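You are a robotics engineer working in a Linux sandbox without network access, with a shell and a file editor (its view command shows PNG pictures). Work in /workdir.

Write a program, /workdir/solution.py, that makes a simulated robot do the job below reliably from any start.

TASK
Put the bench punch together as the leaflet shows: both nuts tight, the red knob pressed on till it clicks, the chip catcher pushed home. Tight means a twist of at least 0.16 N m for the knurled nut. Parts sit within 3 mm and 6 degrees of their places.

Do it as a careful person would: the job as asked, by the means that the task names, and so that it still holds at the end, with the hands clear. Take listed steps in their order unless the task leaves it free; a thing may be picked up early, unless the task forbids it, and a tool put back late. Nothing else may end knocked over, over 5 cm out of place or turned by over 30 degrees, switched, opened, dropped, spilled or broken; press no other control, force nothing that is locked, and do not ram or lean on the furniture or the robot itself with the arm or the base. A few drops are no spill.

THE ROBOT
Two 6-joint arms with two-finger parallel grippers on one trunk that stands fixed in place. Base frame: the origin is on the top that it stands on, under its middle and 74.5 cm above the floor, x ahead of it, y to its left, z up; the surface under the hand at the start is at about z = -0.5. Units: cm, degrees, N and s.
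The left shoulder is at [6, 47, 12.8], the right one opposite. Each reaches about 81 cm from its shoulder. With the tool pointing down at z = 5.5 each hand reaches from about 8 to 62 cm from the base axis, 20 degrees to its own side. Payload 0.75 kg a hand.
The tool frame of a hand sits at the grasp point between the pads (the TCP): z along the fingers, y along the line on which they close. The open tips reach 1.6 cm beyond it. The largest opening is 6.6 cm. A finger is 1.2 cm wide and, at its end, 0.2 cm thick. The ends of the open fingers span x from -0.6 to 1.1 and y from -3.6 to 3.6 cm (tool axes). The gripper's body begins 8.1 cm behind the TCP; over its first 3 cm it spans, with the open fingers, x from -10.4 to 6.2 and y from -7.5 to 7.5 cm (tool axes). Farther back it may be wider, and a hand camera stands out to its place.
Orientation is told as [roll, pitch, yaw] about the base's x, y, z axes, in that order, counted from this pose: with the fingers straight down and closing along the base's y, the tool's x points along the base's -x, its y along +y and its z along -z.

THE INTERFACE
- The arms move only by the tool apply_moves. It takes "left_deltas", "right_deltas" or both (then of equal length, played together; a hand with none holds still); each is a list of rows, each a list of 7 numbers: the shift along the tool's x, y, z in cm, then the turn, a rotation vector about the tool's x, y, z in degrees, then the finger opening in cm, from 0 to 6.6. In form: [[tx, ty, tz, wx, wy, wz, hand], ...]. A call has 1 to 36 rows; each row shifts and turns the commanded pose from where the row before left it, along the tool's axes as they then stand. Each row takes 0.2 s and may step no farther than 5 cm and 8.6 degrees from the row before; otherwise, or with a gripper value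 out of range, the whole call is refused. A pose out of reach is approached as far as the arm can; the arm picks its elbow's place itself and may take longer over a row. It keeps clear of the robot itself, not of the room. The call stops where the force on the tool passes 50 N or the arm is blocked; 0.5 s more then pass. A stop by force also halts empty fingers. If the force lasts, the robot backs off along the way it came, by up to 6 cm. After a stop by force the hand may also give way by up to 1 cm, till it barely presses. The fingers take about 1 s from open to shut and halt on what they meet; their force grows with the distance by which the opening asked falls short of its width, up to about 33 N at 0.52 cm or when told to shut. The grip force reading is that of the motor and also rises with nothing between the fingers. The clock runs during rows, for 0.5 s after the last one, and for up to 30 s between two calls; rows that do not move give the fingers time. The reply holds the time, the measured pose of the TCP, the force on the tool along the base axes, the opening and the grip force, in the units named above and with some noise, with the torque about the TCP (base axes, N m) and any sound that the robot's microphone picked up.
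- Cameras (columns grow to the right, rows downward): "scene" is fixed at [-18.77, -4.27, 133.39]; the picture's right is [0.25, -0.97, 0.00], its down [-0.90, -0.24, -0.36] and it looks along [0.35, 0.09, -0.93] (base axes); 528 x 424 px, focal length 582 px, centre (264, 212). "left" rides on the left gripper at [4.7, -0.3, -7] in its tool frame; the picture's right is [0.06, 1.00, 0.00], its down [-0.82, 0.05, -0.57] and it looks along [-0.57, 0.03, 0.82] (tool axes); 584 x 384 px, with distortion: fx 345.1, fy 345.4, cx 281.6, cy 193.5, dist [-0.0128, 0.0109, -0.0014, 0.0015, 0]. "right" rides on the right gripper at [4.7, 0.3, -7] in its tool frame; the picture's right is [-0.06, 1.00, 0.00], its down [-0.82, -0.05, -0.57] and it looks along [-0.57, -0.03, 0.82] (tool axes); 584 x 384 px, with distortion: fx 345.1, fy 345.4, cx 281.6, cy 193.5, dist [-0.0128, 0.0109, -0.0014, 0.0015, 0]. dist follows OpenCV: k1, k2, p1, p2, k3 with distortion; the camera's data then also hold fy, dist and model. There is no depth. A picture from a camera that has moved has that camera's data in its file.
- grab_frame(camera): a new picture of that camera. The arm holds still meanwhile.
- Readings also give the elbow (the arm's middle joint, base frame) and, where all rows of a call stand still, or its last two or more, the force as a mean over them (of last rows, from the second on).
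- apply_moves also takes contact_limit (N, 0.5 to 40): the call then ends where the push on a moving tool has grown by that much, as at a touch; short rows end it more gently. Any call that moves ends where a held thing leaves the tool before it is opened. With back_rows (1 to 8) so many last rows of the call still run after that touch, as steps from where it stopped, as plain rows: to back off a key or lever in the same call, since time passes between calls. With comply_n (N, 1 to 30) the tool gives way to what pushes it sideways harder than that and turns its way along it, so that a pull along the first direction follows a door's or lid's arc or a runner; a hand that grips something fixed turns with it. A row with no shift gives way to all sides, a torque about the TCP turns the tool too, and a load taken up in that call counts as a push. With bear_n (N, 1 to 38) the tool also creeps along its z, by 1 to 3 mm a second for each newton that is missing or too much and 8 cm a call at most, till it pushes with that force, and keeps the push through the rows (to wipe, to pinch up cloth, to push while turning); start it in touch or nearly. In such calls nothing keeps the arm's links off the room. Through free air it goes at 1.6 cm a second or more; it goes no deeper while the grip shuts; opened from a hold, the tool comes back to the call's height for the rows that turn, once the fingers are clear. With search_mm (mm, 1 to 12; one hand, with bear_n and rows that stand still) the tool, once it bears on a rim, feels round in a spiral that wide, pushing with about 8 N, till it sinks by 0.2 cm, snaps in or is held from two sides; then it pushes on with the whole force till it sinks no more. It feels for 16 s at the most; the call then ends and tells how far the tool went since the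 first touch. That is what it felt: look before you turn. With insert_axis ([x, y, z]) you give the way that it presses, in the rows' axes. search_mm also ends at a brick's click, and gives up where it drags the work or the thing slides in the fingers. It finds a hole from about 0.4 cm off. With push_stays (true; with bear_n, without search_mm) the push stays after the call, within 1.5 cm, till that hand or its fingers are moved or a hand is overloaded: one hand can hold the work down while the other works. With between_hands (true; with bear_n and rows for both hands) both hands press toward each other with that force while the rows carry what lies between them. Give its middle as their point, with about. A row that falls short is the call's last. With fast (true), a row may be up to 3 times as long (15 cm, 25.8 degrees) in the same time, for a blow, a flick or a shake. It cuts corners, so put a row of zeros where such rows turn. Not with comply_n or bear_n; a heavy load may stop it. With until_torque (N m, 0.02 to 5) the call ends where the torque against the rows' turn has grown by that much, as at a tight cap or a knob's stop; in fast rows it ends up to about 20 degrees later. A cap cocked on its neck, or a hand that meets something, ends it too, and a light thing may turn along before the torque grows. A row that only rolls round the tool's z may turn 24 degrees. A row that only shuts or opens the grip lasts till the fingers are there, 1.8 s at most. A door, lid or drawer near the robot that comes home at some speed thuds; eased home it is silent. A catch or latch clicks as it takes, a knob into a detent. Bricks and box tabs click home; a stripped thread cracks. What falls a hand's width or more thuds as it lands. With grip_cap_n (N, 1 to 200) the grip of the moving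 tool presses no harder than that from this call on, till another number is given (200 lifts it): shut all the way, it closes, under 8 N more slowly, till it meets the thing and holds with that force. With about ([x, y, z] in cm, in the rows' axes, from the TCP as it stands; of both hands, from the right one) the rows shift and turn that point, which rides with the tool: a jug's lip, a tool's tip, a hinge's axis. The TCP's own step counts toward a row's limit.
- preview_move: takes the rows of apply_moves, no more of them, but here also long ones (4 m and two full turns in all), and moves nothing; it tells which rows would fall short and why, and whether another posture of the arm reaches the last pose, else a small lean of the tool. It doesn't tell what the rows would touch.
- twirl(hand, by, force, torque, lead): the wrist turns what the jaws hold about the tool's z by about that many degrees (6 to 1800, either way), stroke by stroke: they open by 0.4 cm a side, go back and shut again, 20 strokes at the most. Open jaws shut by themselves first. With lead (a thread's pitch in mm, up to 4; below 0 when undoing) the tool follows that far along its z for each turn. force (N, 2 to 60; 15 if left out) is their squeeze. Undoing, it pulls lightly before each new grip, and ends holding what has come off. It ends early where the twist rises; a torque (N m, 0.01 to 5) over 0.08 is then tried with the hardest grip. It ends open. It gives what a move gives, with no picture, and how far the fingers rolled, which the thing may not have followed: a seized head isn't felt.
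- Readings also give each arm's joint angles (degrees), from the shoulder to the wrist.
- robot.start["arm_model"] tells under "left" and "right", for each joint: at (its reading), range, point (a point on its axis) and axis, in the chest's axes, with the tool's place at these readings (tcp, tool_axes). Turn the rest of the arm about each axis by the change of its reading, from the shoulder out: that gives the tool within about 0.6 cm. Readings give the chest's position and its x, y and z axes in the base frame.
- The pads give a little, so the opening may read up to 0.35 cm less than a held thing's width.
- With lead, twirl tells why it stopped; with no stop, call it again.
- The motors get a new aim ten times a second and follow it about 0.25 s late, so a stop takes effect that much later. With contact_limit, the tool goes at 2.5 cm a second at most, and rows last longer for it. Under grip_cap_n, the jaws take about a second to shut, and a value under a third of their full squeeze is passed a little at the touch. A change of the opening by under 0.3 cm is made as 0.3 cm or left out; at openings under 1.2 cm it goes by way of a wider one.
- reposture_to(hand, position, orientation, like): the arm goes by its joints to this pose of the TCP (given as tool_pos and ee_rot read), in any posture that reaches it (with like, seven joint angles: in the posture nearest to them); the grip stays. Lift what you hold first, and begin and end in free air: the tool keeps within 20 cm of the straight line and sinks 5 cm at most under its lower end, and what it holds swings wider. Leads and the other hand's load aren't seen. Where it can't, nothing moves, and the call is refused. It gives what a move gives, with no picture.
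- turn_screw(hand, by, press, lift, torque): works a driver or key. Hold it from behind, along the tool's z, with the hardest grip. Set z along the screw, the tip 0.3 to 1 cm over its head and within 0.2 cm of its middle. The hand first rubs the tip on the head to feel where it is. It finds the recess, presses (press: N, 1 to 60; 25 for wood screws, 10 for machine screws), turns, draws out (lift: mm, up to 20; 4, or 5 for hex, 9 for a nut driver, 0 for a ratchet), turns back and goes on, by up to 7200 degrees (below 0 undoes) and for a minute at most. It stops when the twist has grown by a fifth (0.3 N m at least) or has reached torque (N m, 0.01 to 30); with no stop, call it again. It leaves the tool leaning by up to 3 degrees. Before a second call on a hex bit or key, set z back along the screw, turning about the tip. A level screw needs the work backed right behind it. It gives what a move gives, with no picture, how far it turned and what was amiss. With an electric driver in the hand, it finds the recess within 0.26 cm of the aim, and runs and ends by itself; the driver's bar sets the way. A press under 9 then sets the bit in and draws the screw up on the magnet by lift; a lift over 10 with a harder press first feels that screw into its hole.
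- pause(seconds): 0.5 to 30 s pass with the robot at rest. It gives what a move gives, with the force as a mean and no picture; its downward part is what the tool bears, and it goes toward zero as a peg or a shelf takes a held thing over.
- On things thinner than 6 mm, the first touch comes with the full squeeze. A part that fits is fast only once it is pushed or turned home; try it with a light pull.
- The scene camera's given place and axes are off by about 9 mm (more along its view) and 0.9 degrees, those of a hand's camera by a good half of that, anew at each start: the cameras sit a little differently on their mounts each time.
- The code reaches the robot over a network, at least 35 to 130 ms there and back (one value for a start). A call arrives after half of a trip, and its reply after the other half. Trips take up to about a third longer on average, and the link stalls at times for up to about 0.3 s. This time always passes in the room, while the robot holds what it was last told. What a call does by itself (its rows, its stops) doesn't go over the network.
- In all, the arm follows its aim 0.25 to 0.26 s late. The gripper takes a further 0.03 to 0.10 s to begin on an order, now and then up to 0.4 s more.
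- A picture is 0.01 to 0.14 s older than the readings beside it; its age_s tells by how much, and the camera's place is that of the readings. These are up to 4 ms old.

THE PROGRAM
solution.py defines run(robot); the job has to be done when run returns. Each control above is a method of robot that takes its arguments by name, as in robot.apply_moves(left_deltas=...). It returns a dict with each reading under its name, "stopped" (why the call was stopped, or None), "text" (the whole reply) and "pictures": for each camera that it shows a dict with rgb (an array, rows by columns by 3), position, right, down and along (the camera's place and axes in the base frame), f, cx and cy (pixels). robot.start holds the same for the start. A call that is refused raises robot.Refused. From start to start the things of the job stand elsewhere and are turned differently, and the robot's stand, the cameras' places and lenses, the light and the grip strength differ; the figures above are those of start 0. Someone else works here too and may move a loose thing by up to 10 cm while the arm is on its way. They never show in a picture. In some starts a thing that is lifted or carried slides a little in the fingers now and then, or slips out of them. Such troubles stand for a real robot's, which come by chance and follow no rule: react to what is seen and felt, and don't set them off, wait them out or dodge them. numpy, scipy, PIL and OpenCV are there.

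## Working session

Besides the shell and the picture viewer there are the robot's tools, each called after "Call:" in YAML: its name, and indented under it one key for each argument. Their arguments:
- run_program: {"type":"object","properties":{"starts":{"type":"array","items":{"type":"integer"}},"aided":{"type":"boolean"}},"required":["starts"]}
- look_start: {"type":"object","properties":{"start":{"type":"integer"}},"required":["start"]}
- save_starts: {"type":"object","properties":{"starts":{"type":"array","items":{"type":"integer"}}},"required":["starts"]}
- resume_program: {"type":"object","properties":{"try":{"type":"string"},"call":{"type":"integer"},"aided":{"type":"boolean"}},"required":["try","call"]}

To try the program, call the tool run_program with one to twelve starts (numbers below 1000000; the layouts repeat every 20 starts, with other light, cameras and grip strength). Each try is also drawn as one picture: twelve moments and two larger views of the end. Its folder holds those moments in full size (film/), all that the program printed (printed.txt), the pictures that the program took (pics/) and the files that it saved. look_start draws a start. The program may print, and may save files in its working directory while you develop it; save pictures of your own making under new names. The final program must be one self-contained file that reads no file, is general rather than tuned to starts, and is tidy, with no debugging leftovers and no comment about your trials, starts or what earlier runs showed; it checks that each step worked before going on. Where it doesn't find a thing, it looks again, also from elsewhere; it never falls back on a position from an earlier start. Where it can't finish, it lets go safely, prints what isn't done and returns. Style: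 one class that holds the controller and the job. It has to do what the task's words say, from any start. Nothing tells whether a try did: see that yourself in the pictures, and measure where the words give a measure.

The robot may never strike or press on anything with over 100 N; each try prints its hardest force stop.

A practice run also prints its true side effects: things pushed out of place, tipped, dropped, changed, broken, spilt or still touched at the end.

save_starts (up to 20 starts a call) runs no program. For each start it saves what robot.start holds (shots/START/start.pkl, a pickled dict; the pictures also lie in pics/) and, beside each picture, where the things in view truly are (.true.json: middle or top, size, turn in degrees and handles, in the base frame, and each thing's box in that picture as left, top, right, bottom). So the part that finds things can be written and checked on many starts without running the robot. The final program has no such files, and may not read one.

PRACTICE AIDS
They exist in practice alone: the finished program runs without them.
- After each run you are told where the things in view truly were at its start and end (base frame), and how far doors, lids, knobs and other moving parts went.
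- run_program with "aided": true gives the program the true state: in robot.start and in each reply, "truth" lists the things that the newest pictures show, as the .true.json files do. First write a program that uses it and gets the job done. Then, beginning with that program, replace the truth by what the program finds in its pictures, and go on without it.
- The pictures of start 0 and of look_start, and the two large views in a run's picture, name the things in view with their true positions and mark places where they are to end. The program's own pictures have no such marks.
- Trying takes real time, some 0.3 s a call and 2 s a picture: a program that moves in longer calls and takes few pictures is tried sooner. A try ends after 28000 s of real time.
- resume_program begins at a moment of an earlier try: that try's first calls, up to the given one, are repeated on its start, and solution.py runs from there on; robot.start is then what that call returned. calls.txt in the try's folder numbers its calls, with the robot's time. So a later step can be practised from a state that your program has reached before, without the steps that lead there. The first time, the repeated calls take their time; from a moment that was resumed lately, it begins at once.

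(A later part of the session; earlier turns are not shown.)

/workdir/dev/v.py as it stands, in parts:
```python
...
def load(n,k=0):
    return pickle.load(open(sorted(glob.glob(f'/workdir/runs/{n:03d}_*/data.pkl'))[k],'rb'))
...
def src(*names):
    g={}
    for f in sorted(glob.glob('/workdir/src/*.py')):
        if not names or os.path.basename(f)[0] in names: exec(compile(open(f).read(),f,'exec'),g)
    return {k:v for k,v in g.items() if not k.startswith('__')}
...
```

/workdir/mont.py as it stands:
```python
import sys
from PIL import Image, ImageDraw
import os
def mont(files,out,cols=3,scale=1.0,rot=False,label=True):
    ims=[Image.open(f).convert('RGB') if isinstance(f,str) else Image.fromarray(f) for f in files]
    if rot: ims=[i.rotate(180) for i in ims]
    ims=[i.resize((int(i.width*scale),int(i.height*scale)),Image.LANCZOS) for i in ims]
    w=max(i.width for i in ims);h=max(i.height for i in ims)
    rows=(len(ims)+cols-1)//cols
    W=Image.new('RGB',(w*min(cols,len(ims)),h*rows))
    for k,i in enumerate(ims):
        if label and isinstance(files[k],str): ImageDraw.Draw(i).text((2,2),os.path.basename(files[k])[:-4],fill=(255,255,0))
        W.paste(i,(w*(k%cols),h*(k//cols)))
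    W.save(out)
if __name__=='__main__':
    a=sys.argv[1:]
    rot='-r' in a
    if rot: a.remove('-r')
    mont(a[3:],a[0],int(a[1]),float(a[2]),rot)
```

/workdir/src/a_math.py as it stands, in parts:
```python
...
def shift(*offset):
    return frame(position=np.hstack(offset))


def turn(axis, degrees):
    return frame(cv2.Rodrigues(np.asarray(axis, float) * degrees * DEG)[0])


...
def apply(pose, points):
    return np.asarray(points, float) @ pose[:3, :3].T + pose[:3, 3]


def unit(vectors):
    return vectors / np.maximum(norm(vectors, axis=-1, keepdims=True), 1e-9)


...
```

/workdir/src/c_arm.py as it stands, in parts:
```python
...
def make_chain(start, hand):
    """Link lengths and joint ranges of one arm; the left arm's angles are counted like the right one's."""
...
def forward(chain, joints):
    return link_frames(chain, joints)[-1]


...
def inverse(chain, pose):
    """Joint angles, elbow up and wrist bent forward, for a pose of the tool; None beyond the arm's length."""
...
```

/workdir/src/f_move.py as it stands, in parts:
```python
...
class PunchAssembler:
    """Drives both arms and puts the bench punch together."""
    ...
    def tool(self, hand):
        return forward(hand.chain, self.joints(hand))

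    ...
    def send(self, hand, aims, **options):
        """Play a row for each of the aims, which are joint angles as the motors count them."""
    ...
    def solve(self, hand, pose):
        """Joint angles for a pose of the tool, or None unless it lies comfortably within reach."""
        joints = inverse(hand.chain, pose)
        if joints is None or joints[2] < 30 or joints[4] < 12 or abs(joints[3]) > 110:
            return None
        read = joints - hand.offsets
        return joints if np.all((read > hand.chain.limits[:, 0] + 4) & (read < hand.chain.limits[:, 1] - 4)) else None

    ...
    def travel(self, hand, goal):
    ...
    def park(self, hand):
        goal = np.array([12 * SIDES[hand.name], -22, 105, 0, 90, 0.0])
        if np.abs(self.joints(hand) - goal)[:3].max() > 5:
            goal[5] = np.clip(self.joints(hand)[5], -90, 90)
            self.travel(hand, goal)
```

View /workdir/tmp/a.png

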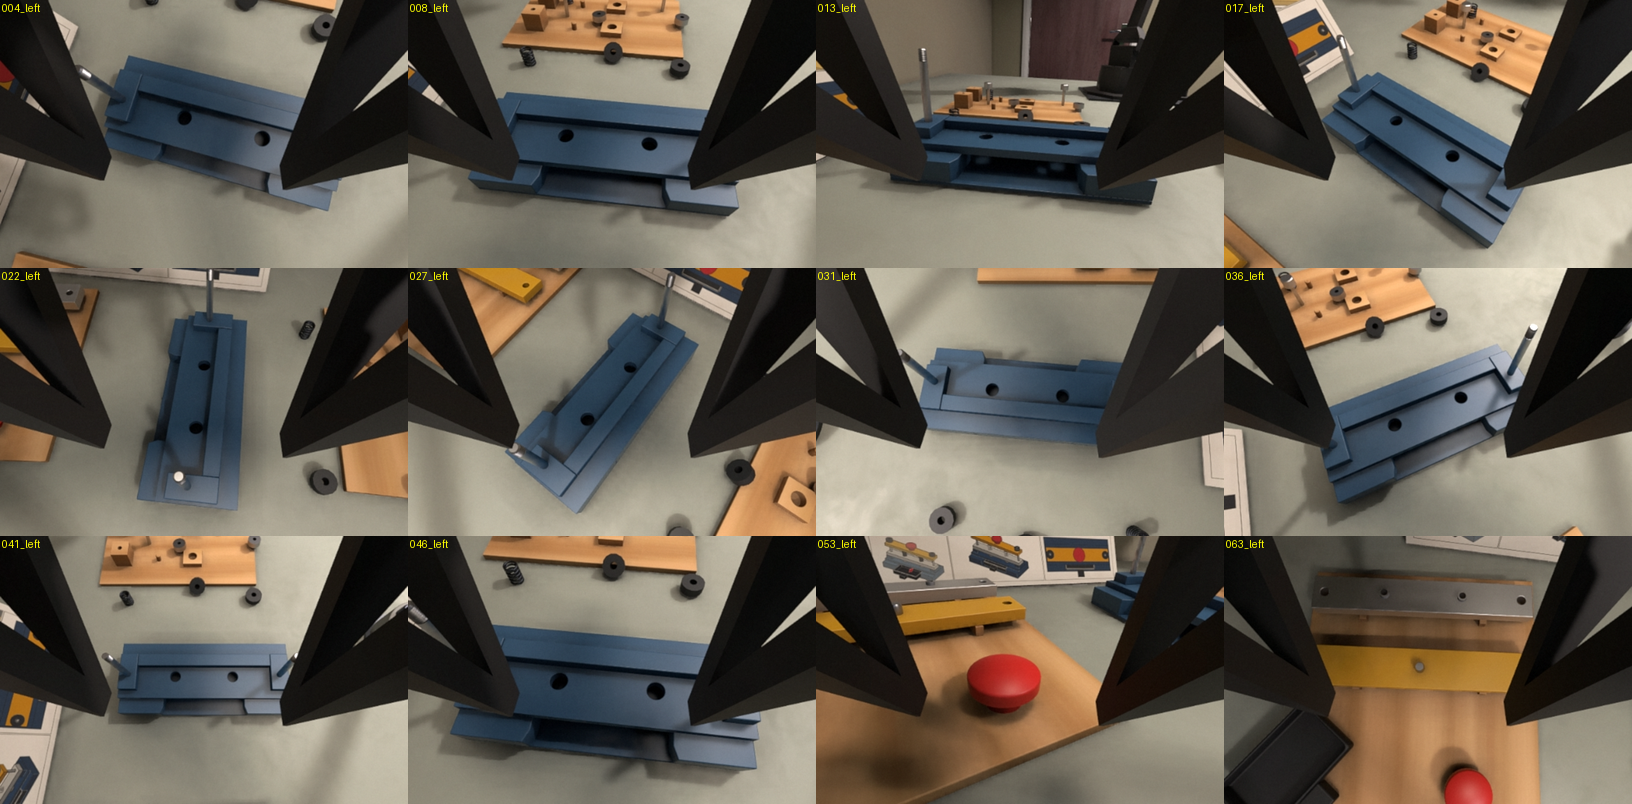

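View /workdir/tmp/b.png

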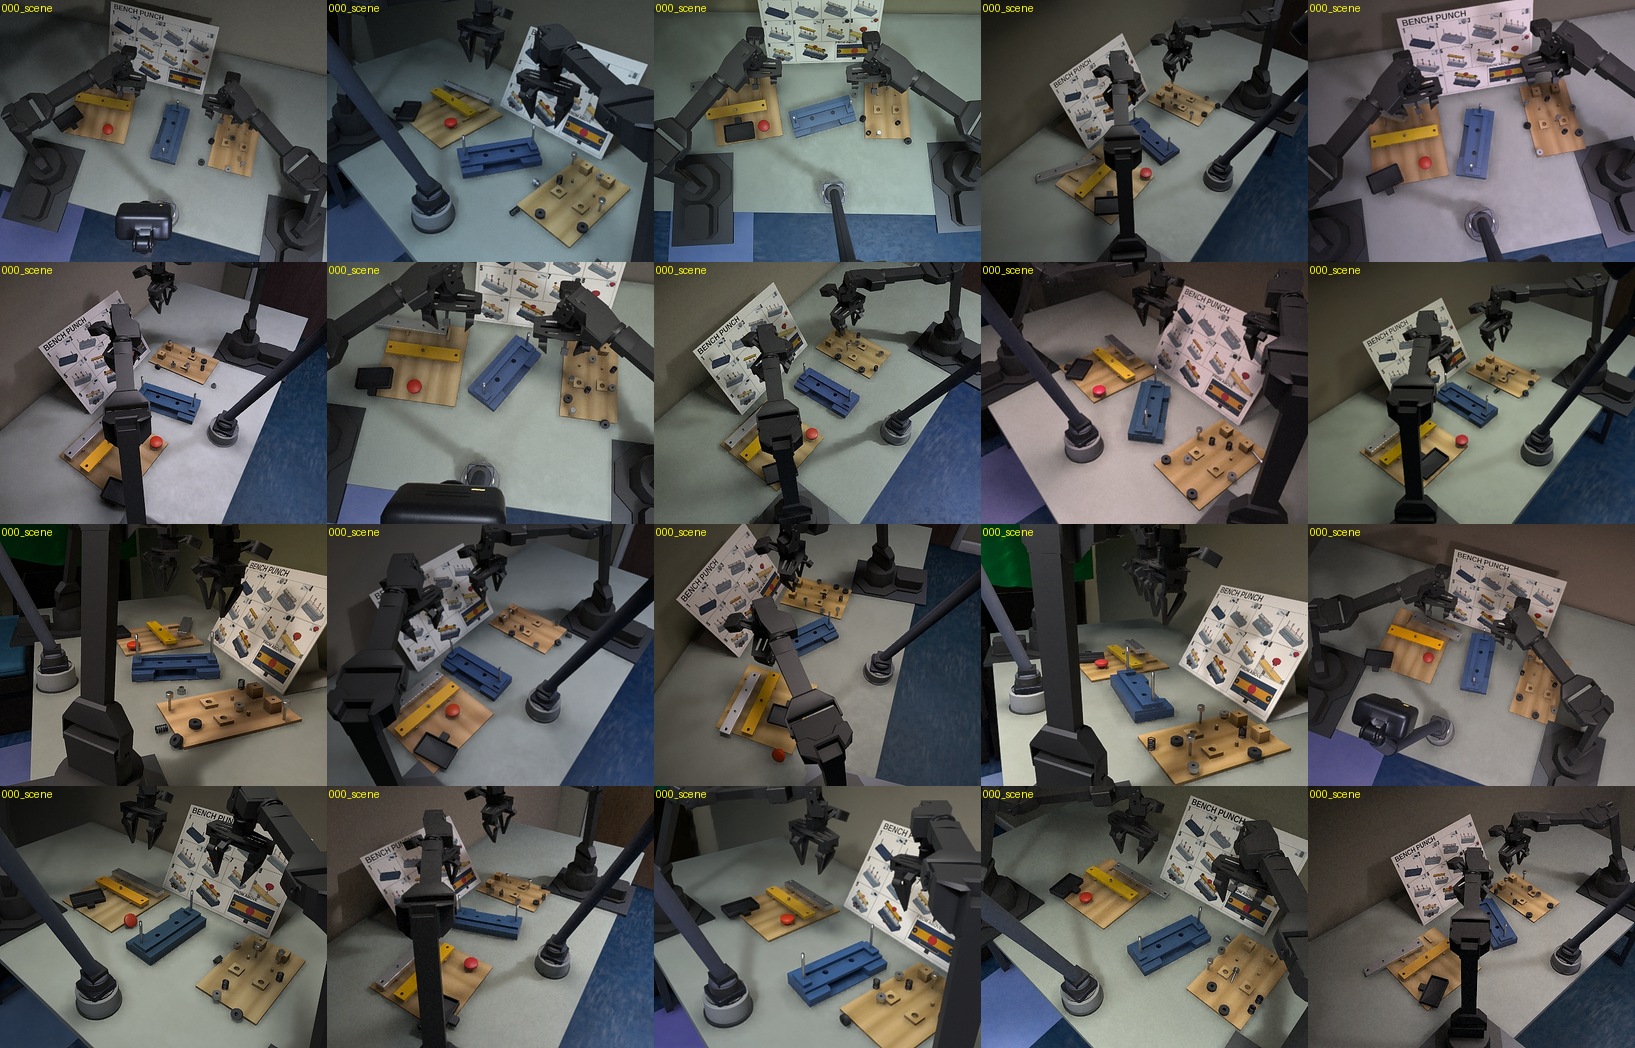

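```bash
cd /workdir && cat > solution.py <<'EOF'
import sys; sys.path.insert(0,'/workdir/dev')
from v import *
globals().update(src())
def run(robot):
    A=PunchAssembler(robot);L,h=A.hands
    A.park(L)
    rng=np.random.default_rng(1)
    tip=np.array([.35,0,3.]);c=h.chain
    log=[]
    def slide(offs):
        P=forward(c,h.aim)
        A.send(h,[inverse(c,shift(o)@P) for o in offs]);log.append((h.aim.copy(),h.read.copy(),A.reply['right_joint angles']))
    for mode in ('peck','peckslow','dither'):
        for k in range(5):
            goal=shift(28+rng.normal()*3,-7+rng.normal()*3,14.5)@turn(EZ,rng.uniform(0,90))@FINGERS_DOWN
            A.travel(h,A.solve(h,shift(0,0,2)@goal));A.travel(h,A.solve(h,goal))
            rad=unit((goal[:3,3]-c.shoulder)*[1,1,0]);tan=np.cross(EZ,rad)
            es=[]
            for i in range(7):
                e=apply(goal,tip)-apply(A.tool(h),tip)
                if mode=='peck':
                    offs=[EZ*1.5,EZ*2.5+tan*.8,EZ*2.5+tan*.8,EZ*2.2+tan*.3,EZ*1.5,EZ*.8,EZ*.3,EZ*0]
                    slide([e+o for o in offs])
                elif mode=='peckslow':
                    offs=[EZ*1.5,EZ*2.5+tan*.8,EZ*2.5+tan*.8,EZ*2.2+tan*.3,EZ*1.8+tan*.1]+[EZ*z for z in (1.4,1.1,.8,.6,.45,.3,.2,.1,0,0)]
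                    slide([e+o for o in offs])
                else:
                    q=inverse(c,shift(e)@forward(c,h.aim))
                    A.send(h,[q+FRICTION_LAG*a*(-1)**j for j,a in enumerate(np.linspace(2.4,.8,24))]+[q]);log.append((h.aim.copy(),h.read.copy(),A.reply['right_joint angles']))
                e=apply(goal,tip)-apply(A.tool(h),tip);es.append((e@rad,e@tan,e[2]))
            print(mode,' | '.join('%.0f %.0f %.0f'%tuple(np.array(x)*100) for x in es))
    for d in (tan,rad,-EZ):
        slide([d*1,d*1.5,d*1.8]);p=apply(A.tool(h),tip);o=[]
        for i in range(16):
            slide([d*.02]);o.append((apply(A.tool(h),tip)-p)@np.c_[rad,tan,EZ])
        print(' | '.join('%.0f %.0f %.0f'%tuple(np.array(x)*100) for x in o))
    pickle.dump(log,open('data.pkl','wb'))
    p=robot.grab_frame(camera='right')['pictures']['right'];print({k:v for k,v in p.items() if k!='rgb'});print(A.reply['right_tool_pos'],A.reply['right_ee_rot'],A.reply['right_joint angles'])
EOF
```

```text
(no output)
```

Call:
run_program:
  starts: [1]
  aided: true

```text
start 1: the program ran to its end; ended at 499 s after 188 calls; force stops 0; side effects: none; picture: runs/008_start1/film.png
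truly, at the start (base frame, cm): bench punch base middle [26.3, 1.4, 5.0], turned -33.0 degrees; chip catcher middle [22.2, 42.1, 0.7], turned -142.0 degrees; guide block middle [46.1, 35.6, 1.2], turned -82.0 degrees; press bar middle [36.8, 33.5, 1.9], turned -93.0 degrees; die bush middle [25.9, -12.8, 0.0], turned -5.0 degrees; punch spring middle [30.5, -17.1, 1.0], turned 34.0 degrees; cutter pin middle [39.1, -15.9, 2.2], turned 150.0 degrees; die bush middle [39.0, -24.7, 0.7], turned -88.0 degrees; punch spring middle [14.5, -14.5, -0.2], turned -95.0 degrees; cutter pin middle [28.9, -30.1, 2.2], turned -131.0 degrees; knurled nut middle [17.6, -20.0, 0.5], turned 89.0 degrees; knurled nut middle [21.1, -29.9, 0.5], turned -54.0 degrees; palm knob middle [27.6, 24.2, 1.2], turned -58.0 degrees; punch parts board middle [29.3, -22.9, 0.8], turned -95.0 degrees; punch bar board middle [32.4, 29.5, -0.1], turned -95.0 degrees; punch leaflet middle [57.5, -0.3, 12.3], turned -92.0 degrees
truly, at the end (base frame, cm): bench punch base middle [26.3, 1.4, 5.0], turned -33.0 degrees; chip catcher middle [22.2, 42.1, 0.7], turned -142.0 degrees; guide block middle [46.1, 35.6, 1.2], turned -82.0 degrees; press bar middle [36.8, 33.5, 1.9], turned -93.0 degrees; die bush middle [25.9, -12.8, 0.0], turned -5.0 degrees; punch spring middle [30.5, -17.1, 1.0], turned 34.0 degrees; cutter pin middle [39.1, -15.9, 2.2], turned 150.0 degrees; die bush middle [39.0, -24.7, 0.7], turned -88.0 degrees; punch spring middle [14.5, -14.5, -0.2], turned -95.0 degrees; cutter pin middle [28.9, -30.1, 2.2], turned -131.0 degrees; knurled nut middle [17.6, -20.0, 0.5], turned 89.0 degrees; knurled nut middle [21.1, -29.9, 0.5], turned -54.0 degrees; palm knob middle [27.6, 24.2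, 1.2], turned -58.0 degrees; punch parts board middle [29.3, -22.9, 0.8], turned -95.0 degrees; punch leaflet middle [57.5, -0.3, 12.3], turned -92.0 degrees; punch bar board middle [32.4, 29.5, -0.1], turned -95.0 degrees
peck -6 -21 12 | -1 -5 8 | 5 2 17 | 1 -1 -12 | 4 5 3 | 3 -9 7 | -15 6 -35
peck 7 -60 22 | 6 -6 -1 | -13 9 -31 | 4 -3 23 | 2 -4 -17 | -14 -2 -21 | 9 6 27
peck -17 1 -20 | 4 3 30 | -3 5 -6 | 8 -8 21 | -9 1 -31 | -5 -10 3 | 5 8 7
peck -5 -12 -6 | 9 8 -4 | -15 -3 -43 | -4 1 17 | 1 1 9 | 4 -9 -10 | 3 11 -5
peck 5 -36 -12 | -5 1 -8 | -3 -2 -20 | -3 11 3 | 0 -7 4 | -8 6 -4 | -1 -19 10
peckslow -2 -4 22 | 16 9 44 | -5 -8 -25 | -12 -2 -14 | 8 4 15 | -6 5 -16 | 11 0 17
peckslow 4 -46 18 | 2 2 17 | -4 9 -12 | -2 -7 -6 | 5 4 11 | 6 -7 -16 | -5 9 -16
peckslow 16 -37 113 | -17 -0 -44 | 7 -3 25 | -9 0 -19 | 13 -0 30 | -2 8 -17 | -2 -13 -5
peckslow -9 -22 -2 | -6 -3 2 | -8 -3 -11 | 5 9 9 | 3 -3 7 | -5 -9 -12 | -3 5 0
peckslow 2 -4 37 | 0 13 -1 | -1 -7 4 | 2 6 8 | 1 -12 -10 | 1 6 4 | 1 -2 -6
dither 15 -18 46 | -9 -6 -32 | 3 24 25 | 2 -2 -6 | -20 11 -73 | 18 -5 35 | 2 -18 32
dither -13 -3 -72 | 18 -15 19 | 5 15 -23 | 19 -7 28 | -40 4 -63 | 8 8 60 | 10 -4 7
dither 5 -23 -4 | 20 26 -38 | -21 16 43 | 8 4 -3 | -2 -8 28 | -15 -11 -15 | 16 11 -15
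dither 3 -16 60 | 17 -1 -12 | 7 -3 37 | -13 -8 -43 | -7 4 23 | -3 14 -0 | 4 -18 -11
dither 23 -19 4 | -26 18 -7 | 15 -12 18 | 4 2 -15 | -9 13 7 | -8 -11 1 | 14 -8 -2
0 0 0 | 6 -1 1 | 8 -0 1 | 8 -0 1 | 8 -0 1 | 9 0 1 | 9 0 1 | 9 0 1 | 8 6 1 | 10 9 1 | 9 8 1 | 9 9 1 | 9 9 1 | 9 9 1 | 12 14 1 | 10 19 -0
5 0 4 | 4 0 4 | 4 0 4 | 4 0 4 | 13 -1 8 | 15 -0 3 | 15 -1 3 | 23 -2 -2 | 23 -2 -1 | 23 -2 -1 | 23 -2 -1 | 37 1 5 | 38 1 5 | 38 1 5 | 38 1 1 | 38 1 1
-0 2 -3 | 1 3 -3 | 2 4 -14 | 1 3 -26 | 1 3 -26 | 1 3 -26 | 1 3 -26 | 1 4 -36 | 2 5 -36 | 0 5 -40 | -1 4 -47 | -6 2 -70 | -6 2 -71 | -1 2 -71 | -1 2 -71 | -1 2 -71
{'position': array([23.61, -8.92, 19.74]), 'right': array([-0.952,  0.305, -0.005]), 'down': array([0.246, 0.777, 0.579]), 'along': array([ 0.181,  0.55 , -0.815]), 'f': 345.1, 'cx': 281.6, 'cy': 193.5, 'fy': 345.4, 'dist': array([-0.013,  0.011, -0.001,  0.002,  0.   ]), 'model': 'radial', 'age_s': 0.034}
[24.97, -4.4, 12.75] [-0.3, -0.2, 75.7] [66.1, 22.6, 0.0, 77.9, -0.3, 79.3, -9.5]
```

```bash
cd /workdir/dev && python3 -c "
from v import *
L=load(8)
np.set_printoptions(precision=3,suppress=True,linewidth=170,sign=' ',floatmode='fixed')
for a,r,j in L[-51:]: print(a,r,(a-r))
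"
```

```text
[65.818 17.260 82.265 -0.000 80.475 -9.771] [65.832 18.255 81.192 -0.204 81.127 -9.836] [-0.014 -0.995  1.073  0.204 -0.652  0.065]
[65.844 17.262 82.262  0.000 80.476 -9.745] [65.832 18.255 81.192 -0.204 81.127 -9.836] [ 0.012 -0.993  1.070  0.204 -0.651  0.091]
[65.870 17.264 82.260 -0.000 80.477 -9.719] [65.860 18.287 81.125 -0.286 81.047 -9.796] [ 0.010 -1.023  1.135  0.286 -0.571  0.076]
[65.896 17.265 82.257  0.000 80.478 -9.693] [65.857 18.237 81.199 -0.269 80.924 -9.800] [ 0.039 -0.972  1.058  0.269 -0.446  0.107]
[65.922 17.267 82.254  0.000 80.478 -9.667] [65.857 18.237 81.199 -0.269 80.924 -9.800] [ 0.065 -0.970  1.055  0.269 -0.446  0.133]
[65.948 17.269 82.252 -0.000 80.479 -9.642] [65.857 18.237 81.199 -0.269 80.924 -9.800] [ 0.090 -0.968  1.053  0.269 -0.445  0.159]
[65.974 17.271 82.249  0.000 80.480 -9.616] [65.863 18.255 81.172 -0.269 80.933 -9.795] [ 0.111 -0.984  1.077  0.269 -0.453  0.179]
[66.000 17.272 82.247 -0.000 80.481 -9.590] [65.863 18.255 81.172 -0.269 80.933 -9.795] [ 0.137 -0.982  1.074  0.269 -0.452  0.205]
[66.026 17.274 82.244 -0.000 80.482 -9.564] [65.863 18.255 81.172 -0.269 80.933 -9.795] [ 0.163 -0.981  1.072  0.269 -0.451  0.231]
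[66.051 17.276 82.241 -0.000 80.483 -9.538] [65.932 18.251 81.179 -0.268 80.931 -9.726] [ 0.120 -0.975  1.063  0.268 -0.448  0.188]
[66.077 17.278 82.238  0.000 80.484 -9.512] [65.971 18.288 81.121 -0.268 80.951 -9.687] [ 0.107 -1.011  1.117  0.268 -0.467  0.175]
[66.103 17.280 82.236 -0.000 80.485 -9.486] [65.966 18.271 81.148 -0.268 80.942 -9.692] [ 0.138 -0.991  1.087  0.268 -0.457  0.206]
[66.129 17.282 82.233 -0.000 80.486 -9.460] [65.977 18.262 81.161 -0.268 80.938 -9.680] [ 0.152 -0.981  1.072  0.268 -0.452  0.220]
[66.155 17.284 82.230  0.000 80.487 -9.434] [65.977 18.262 81.161 -0.268 80.938 -9.680] [ 0.178 -0.979  1.069  0.268 -0.451  0.246]
[66.181 17.285 82.227  0.000 80.487 -9.408] [65.977 18.262 81.161 -0.268 80.938 -9.680] [ 0.204 -0.977  1.066  0.268 -0.450  0.272]
[66.207 17.287 82.224 -0.000 80.488 -9.382] [66.038 18.328 81.061 -0.268 80.971 -9.619] [ 0.168 -1.041  1.163  0.268 -0.483  0.237]
[66.233 17.289 82.221 -0.000 80.489 -9.357] [66.097 18.292 81.136 -0.267 80.934 -9.561] [ 0.136 -1.002  1.085  0.267 -0.444  0.204]
[66.120 20.875 76.770 -0.000 82.355 -9.469] [66.050 21.080 76.445 -0.249 82.737 -9.519] [ 0.070 -0.205  0.325  0.249 -0.382  0.049]
[66.119 20.916 76.707 -0.000 82.377 -9.470] [66.040 21.090 76.352 -0.232 82.722 -9.530] [ 0.079 -0.175  0.355  0.232 -0.344  0.060]
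[66.118 20.956 76.644  0.000 82.400 -9.472] [66.047 21.161 76.243 -0.249 82.859 -9.522] [ 0.070 -0.205  0.401  0.249 -0.459  0.050]
[66.117 20.997 76.581 -0.000 82.422 -9.473] [66.047 21.161 76.243 -0.249 82.859 -9.522] [ 0.069 -0.164  0.338  0.249 -0.437  0.049]
[66.115 21.038 76.518  0.000 82.444 -9.474] [66.047 21.161 76.243 -0.249 82.859 -9.522] [ 0.068 -0.123  0.275  0.249 -0.414  0.048]
[66.114 21.079 76.454  0.000 82.467 -9.475] [66.019 21.253 76.023 -0.232 82.888 -9.552] [ 0.095 -0.174  0.431  0.232 -0.421  0.077]
[66.113 21.120 76.391  0.000 82.489 -9.476] [66.036 21.374 75.932 -0.249 82.957 -9.533] [ 0.077 -0.254  0.459  0.249 -0.468  0.057]
[66.112 21.161 76.328 -0.000 82.512 -9.478] [66.025 21.382 75.919 -0.249 82.962 -9.545] [ 0.087 -0.222  0.409  0.249 -0.450  0.067]
[66.111 21.201 76.264 -0.000 82.534 -9.479] [66.015 21.561 75.738 -0.249 82.964 -9.555] [ 0.096 -0.359  0.526  0.249 -0.430  0.076]
[66.109 21.242 76.201  0.000 82.557 -9.480] [66.015 21.558 75.723 -0.249 82.982 -9.555] [ 0.095 -0.316  0.478  0.249 -0.425  0.075]
[66.108 21.283 76.137  0.000 82.580 -9.481] [66.015 21.558 75.723 -0.249 82.982 -9.555] [ 0.094 -0.275  0.414  0.249 -0.402  0.074]
[66.107 21.324 76.073  0.000 82.602 -9.482] [66.015 21.558 75.723 -0.249 82.982 -9.555] [ 0.092 -0.234  0.351  0.249 -0.380  0.073]
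[66.106 21.365 76.010 -0.000 82.625 -9.483] [66.028 21.750 75.308 -0.232 83.106 -9.545] [ 0.078 -0.385  0.702  0.232 -0.481  0.061]
[66.105 21.406 75.946  0.000 82.648 -9.485] [66.033 21.769 75.278 -0.232 83.117 -9.540] [ 0.072 -0.362  0.668  0.232 -0.469  0.055]
[66.103 21.447 75.882  0.000 82.671 -9.486] [66.033 21.769 75.278 -0.232 83.117 -9.540] [ 0.071 -0.321  0.604  0.232 -0.446  0.054]
[66.102 21.488 75.818 -0.000 82.693 -9.487] [66.033 21.779 75.339 -0.232 83.046 -9.539] [ 0.070 -0.291  0.479  0.232 -0.352  0.052]
[66.101 21.530 75.754  0.000 82.716 -9.488] [66.033 21.779 75.339 -0.232 83.046 -9.539] [ 0.068 -0.250  0.415  0.232 -0.330  0.051]
[66.101 22.099 78.344 -0.000 79.557 -9.488] [66.056 22.272 77.077 -0.232 80.206 -9.605] [ 0.045 -0.173  1.267  0.232 -0.649  0.116]
[66.101 22.106 78.372 -0.000 79.522 -9.488] [66.083 22.284 77.117 -0.232 80.155 -9.577] [ 0.018 -0.178  1.255  0.232 -0.633  0.089]
[66.101 22.114 78.399 -0.000 79.487 -9.488] [66.088 22.303 77.087 -0.232 80.165 -9.572] [ 0.013 -0.189  1.311  0.232 -0.678  0.084]
[66.101 22.121 78.426 -0.000 79.453 -9.488] [66.109 22.369 77.197 -0.233 79.990 -9.550] [-0.008 -0.248  1.229  0.233 -0.537  0.062]
[66.101 22.129 78.453  0.000 79.418 -9.488] [66.100 22.469 77.271 -0.250 79.914 -9.556] [ 0.001 -0.340  1.182  0.250 -0.496  0.068]
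[66.101 22.136 78.480  0.000 79.384 -9.488] [66.100 22.469 77.271 -0.250 79.914 -9.556] [ 0.001 -0.333  1.209  0.250 -0.531  0.068]
[66.101 22.144 78.507 -0.000 79.349 -9.488] [66.100 22.469 77.271 -0.250 79.914 -9.556] [ 0.001 -0.325  1.236  0.250 -0.565  0.068]
[66.101 22.151 78.534 -0.000 79.314 -9.488] [66.100 22.469 77.271 -0.250 79.914 -9.556] [ 0.001 -0.318  1.263  0.250 -0.600  0.068]
[66.101 22.159 78.561  0.000 79.280 -9.488] [66.131 22.653 77.174 -0.283 80.024 -9.520] [-0.030 -0.494  1.387  0.283 -0.744  0.032]
[66.101 22.166 78.588 -0.000 79.245 -9.488] [66.129 22.602 77.255 -0.267 79.896 -9.525] [-0.028 -0.436  1.333  0.267 -0.651  0.036]
[66.101 22.174 78.615  0.000 79.211 -9.488] [66.142 22.659 77.243 -0.284 79.950 -9.509] [-0.041 -0.485  1.373  0.284 -0.739  0.020]
[66.101 22.182 78.642  0.000 79.176 -9.488] [66.125 22.578 77.507 -0.267 79.668 -9.527] [-0.024 -0.396  1.135  0.267 -0.492  0.039]
[66.101 22.189 78.669 -0.000 79.142 -9.488] [66.107 22.639 77.857 -0.284 79.356 -9.540] [-0.006 -0.450  0.812  0.284 -0.214  0.052]
[66.101 22.197 78.696  0.000 79.107 -9.488] [66.107 22.643 77.870 -0.284 79.339 -9.540] [-0.006 -0.446  0.826  0.284 -0.231  0.052]
[66.101 22.204 78.723  0.000 79.073 -9.488] [66.098 22.663 77.838 -0.267 79.252 -9.553] [ 0.004 -0.459  0.885  0.267 -0.179  0.064]
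[66.101 22.212 78.750  0.000 79.038 -9.488] [66.098 22.663 77.838 -0.267 79.252 -9.553] [ 0.004 -0.451  0.912  0.267 -0.214  0.064]
[66.101 22.220 78.776 -0.000 79.004 -9.488] [66.098 22.663 77.838 -0.267 79.252 -9.553] [ 0.004 -0.443  0.939  0.267 -0.248  0.064]
```

```bash
cd /workdir && for d in runs/*; do echo $d $(tail -1 $d/calls.txt) $(ls $d/pics/*.png | wc -l) pics; stat -c '   %w | %y %n' $d/solution.py $d/printed.txt $d/pics/000_scene.png $d/film.png | sed 's/\.[0-9]* +0000//g; s/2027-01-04 //g'; done; ps aux | head -20; nproc
```

```text
runs/002_start0 48 39.6 s grab_frame 15 pics
   02:29:28 | 02:29:28 runs/002_start0/solution.py
   02:29:28 | 02:30:05 runs/002_start0/printed.txt
   02:29:28 | 1970-01-01 00:00:00 runs/002_start0/pics/000_scene.png
   02:30:10 | 1970-01-01 00:00:00 runs/002_start0/film.png
runs/003_start0 145 173.9 s apply_moves 51 pics
   02:31:17 | 02:31:17 runs/003_start0/solution.py
   02:31:18 | 02:32:03 runs/003_start0/printed.txt
   02:31:18 | 1970-01-01 00:00:00 runs/003_start0/pics/000_scene.png
   02:34:25 | 1970-01-01 00:00:00 runs/003_start0/film.png
runs/004_start0 200 220.8 s apply_moves 3 pics
   02:36:41 | 02:36:41 runs/004_start0/solution.py
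   02:36:41 | 02:36:41 runs/004_start0/printed.txt
   02:36:41 | 1970-01-01 00:00:00 runs/004_start0/pics/000_scene.png
   02:40:03 | 1970-01-01 00:00:00 runs/004_start0/film.png
runs/005_start0 225 440.5 s grab_frame 101 pics
   02:42:34 | 02:42:34 runs/005_start0/solution.py
   02:42:35 | 02:42:35 runs/005_start0/printed.txt
   02:42:35 | 1970-01-01 00:00:00 runs/005_start0/pics/000_scene.png
   02:50:20 | 1970-01-01 00:00:00 runs/005_start0/film.png
runs/005_start2 213 449.6 s apply_moves 95 pics
   02:42:34 | 02:42:34 runs/005_start2/solution.py
   02:42:35 | 02:42:35 runs/005_start2/printed.txt
   02:42:35 | 1970-01-01 00:00:00 runs/005_start2/pics/000_scene.png
   02:50:49 | 1970-01-01 00:00:00 runs/005_start2/film.png
runs/006_start0 110 112.4 s apply_moves 3 pics
   02:56:24 | 02:56:24 runs/006_start0/solution.py
   02:56:24 | 02:58:08 runs/006_start0/printed.txt
   02:56:24 | 1970-01-01 00:00:00 runs/006_start0/pics/000_scene.png
   02:58:15 | 1970-01-01 00:00:00 runs/006_start0/film.png
runs/007_start1 387 402.1 s apply_moves 3 pics
   03:01:58 | 03:01:58 runs/007_start1/solution.py
   03:01:58 | 03:08:09 runs/007_start1/printed.txt
   03:01:58 | 1970-01-01 00:00:00 runs/007_start1/pics/000_scene.png
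   03:08:25 | 1970-01-01 00:00:00 runs/007_start1/film.png
runs/008_start1 188 499.3 s grab_frame 4 pics
   03:10:11 | 03:10:11 runs/008_start1/solution.py
   03:10:12 | 03:18:01 runs/008_start1/printed.txt
   03:10:12 | 1970-01-01 00:00:00 runs/008_start1/pics/000_scene.png
   03:18:18 | 1970-01-01 00:00:00 runs/008_start1/film.png
USER       PID %CPU %MEM    VSZ   RSS TTY      STAT START   TIME COMMAND
root         1  0.2  0.3  64868 12904 ?        S<Ll 02:25   0:09 /process_api --firecracker-init --addr 0.0.0.0:2024 --max-ws-buffer-size 32768 --block-local-connections --log-vsock-port 5002 --control-vsock-port 5001 --listen-vsock-port 2024 --tcp-readiness-only --auth-required
root         2  0.0  0.0      0     0 ?        S    02:25   0:00 [kthreadd]
root         3  0.0  0.0      0     0 ?        S    02:25   0:00 [pool_workqueue_release]
root         4  0.0  0.0      0     0 ?        I<   02:25   0:00 [kworker/R-rcu_gp]
root         5  0.0  0.0      0     0 ?        I<   02:25   0:00 [kworker/R-sync_wq]
root         6  0.0  0.0      0     0 ?        I<   02:25   0:00 [kworker/R-kvfree_rcu_reclaim]
root         7  0.0  0.0      0     0 ?        I<   02:25   0:00 [kworker/R-slub_flushwq]
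root         8  0.0  0.0      0     0 ?        I<   02:25   0:00 [kworker/R-netns]
root        10  0.0  0.0      0     0 ?        I<   02:25   0:00 [kworker/0:0H-kblockd]
root        13  0.0  0.0      0     0 ?        I<   02:25   0:00 [kworker/R-mm_percpu_wq]
root        14  0.0  0.0      0     0 ?        S    02:25   0:00 [ksoftirqd/0]
root        15  0.0  0.0      0     0 ?        I    02:25   0:00 [rcu_preempt]
root        16  0.0  0.0      0     0 ?        S    02:25   0:00 [rcu_exp_par_gp_kthread_worker/0]
root        17  0.0  0.0      0     0 ?        S    02:25   0:00 [rcu_exp_gp_kthread_worker]
root        18  0.0  0.0      0     0 ?        S    02:25   0:00 [migration/0]
root        19  0.0  0.0      0     0 ?        I<   02:25   0:00 [kworker/R-vmap_drain]
root        20  0.0  0.0      0     0 ?        I<   02:25   0:00 [kworker/R-vmap_drain_helpers]
root        21  0.0  0.0      0     0 ?        S    02:25   0:00 [cpuhp/0]
root        22  0.0  0.0      0     0 ?        S    02:25   0:00 [cpuhp/1]
2
```

```bash
cd /workdir/dev
python3 -c "
from v import *
import json
globals().update(src())
for k in range(20):
    s=pickle.load(open(f'../shots/{k}/start.pkl','rb'))
    d=json.load(open(f'../shots/{k}/pics/000_scene.true.json'))
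    L=d['things']
    g=lambda n:[t for t in L if t['name']==n][0]
    b=g('bench punch base');B=shift(b['centre'][:2],b['foot_top_z'][0])@turn(EZ,b['yaw'])
    o=''
    for h in SIDES:
        c=make_chain(s,h)
        o+=' '+h[0]+' '+' '.join('%.1f'%norm(apply(B,p)+EZ*c.hand-c.shoulder) for p in([-10.22,0,13.8],[0,0,14],[10.22,0,13.8],[0,-5,2]))
    lf=g('punch leaflet')
    print(k,b['centre'][:2],b['yaw'],o,'leaf',lf['centre'][:2],'pb',g('punch parts board')['centre'][:2],'bb',g('punch bar board')['centre'][:2])
print(c)
"
```

```text
0 [31.2, 5.2] 178.0  l 58.7 53.0 48.6 45.5 r 66.0 61.5 58.4 63.2 leaf [62.3, 17.1] pb [35.2, -20.6] bb [35.7, 35.1]
1 [26.3, 1.4] -33.0  l 46.3 53.8 62.1 53.4 r 58.7 56.2 55.4 48.3 leaf [57.5, -0.3] pb [29.3, -22.9] bb [32.4, 29.5]
2 [28.4, 2.4] -77.0  l 45.1 54.1 63.4 49.8 r 66.0 58.2 51.0 52.1 leaf [60.3, 1.2] pb [32.5, -22.5] bb [34.1, 31.5]
3 [30.8, -0.8] -15.0  l 51.6 57.5 64.4 58.2 r 54.9 56.2 59.2 48.3 leaf [57.9, -4.5] pb [32.3, -28.4] bb [33.9, 24.6]
4 [26.2, -4.3] 159.0  l 65.8 58.9 53.0 52.3 r 53.2 51.6 51.8 52.9 leaf [55.8, -9.2] pb [29.8, -32.6] bb [31.6, 18.8]
5 [23.1, -2.7] -176.0  l 59.8 56.6 55.0 48.6 r 56.6 51.9 48.8 52.8 leaf [54.7, -7.2] pb [27.3, -28.4] bb [30.7, 22.7]
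6 [33.1, -3.2] -32.0  l 52.7 60.8 69.3 60.3 r 56.5 55.6 56.4 47.3 leaf [60.2, -12.0] pb [35.2, -29.2] bb [34.2, 22.6]
7 [29.4, 2.9] -177.0  l 58.7 54.0 50.8 46.2 r 63.9 58.8 55.0 60.2 leaf [58.9, 9.8] pb [34.5, -21.7] bb [31.6, 30.6]
8 [22.8, -3.9] 36.0  l 61.0 57.4 55.3 59.0 r 43.1 50.6 58.7 44.6 leaf [49.5, -6.6] pb [21.8, -28.0] bb [28.1, 23.3]
9 [33.1, -1.0] -180.0  l 64.0 58.7 54.7 51.5 r 62.5 57.1 53.0 58.3 leaf [59.2, -2.5] pb [34.5, -26.3] bb [32.2, 26.1]
10 [31.6, -4.4] -15.0  l 55.2 61.1 67.9 61.9 r 52.2 53.9 57.3 45.8 leaf [61.1, -4.1] pb [35.6, -27.8] bb [34.0, 24.6]
11 [25.1, 3.7] -178.0  l 55.7 51.4 48.8 43.5 r 62.2 57.8 54.9 59.4 leaf [51.1, -5.1] pb [25.5, -27.9] bb [24.2, 23.8]
12 [28.9, -7.0] -137.0  l 59.6 62.2 66.1 54.7 r 59.5 50.5 41.8 48.6 leaf [58.1, -16.0] pb [30.4, -30.4] bb [34.7, 21.7]
13 [27.7, -5.5] 92.0  l 69.7 60.6 51.7 59.4 r 43.6 51.3 59.7 50.3 leaf [59.7, -4.2] pb [36.5, -30.2] bb [28.7, 24.1]
14 [29.5, -5.0] 8.0  l 58.6 60.6 64.0 62.4 r 47.2 52.2 58.5 45.0 leaf [53.8, -5.9] pb [28.7, -30.2] bb [29.1, 22.3]
15 [28.5, 3.1] 178.0  l 58.7 53.5 49.6 45.9 r 62.9 58.6 55.8 60.2 leaf [57.2, 1.5] pb [32.3, -23.0] bb [32.2, 29.5]
16 [26.9, -5.8] 15.0  l 60.0 60.3 62.2 62.3 r 44.8 50.4 57.2 43.4 leaf [54.9, -8.2] pb [28.5, -29.8] bb [29.2, 22.6]
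17 [26.0, -9.0] -8.0  l 59.1 62.9 67.9 64.5 r 45.4 47.6 51.5 39.2 leaf [58.8, -7.9] pb [30.7, -27.0] bb [35.9, 26.1]
18 [28.0, -8.3] -20.0  l 56.9 62.9 69.7 63.9 r 48.4 48.9 51.4 40.5 leaf [60.0, -8.4] pb [31.8, -29.9] bb [34.7, 23.8]
19 [31.7, 3.6] 154.0  l 62.6 54.4 46.9 48.6 r 61.3 60.3 61.0 62.3 leaf [60.6, 0.7] pb [32.5, -18.5] bb [36.2, 33.7]
namespace(shoulder=array([  5.99, -47.  ,  12.81]), upper=np.float64(30.59014547203069), fore=np.float64(30.00590941797965), hand=np.float64(19.975832898780464), crook=np.float64(11.223367395514916), limits=array([[-175.,  175.],
       [-104.,   70.],
       [   2.,  178.],
       [-175.,  175.],
       [-105.,  126.],
       [-175.,  175.]]), used=[0, 1, 3, 4, 5, 6], signs=array([1, 1, 1, 1, 1, 1]))
```

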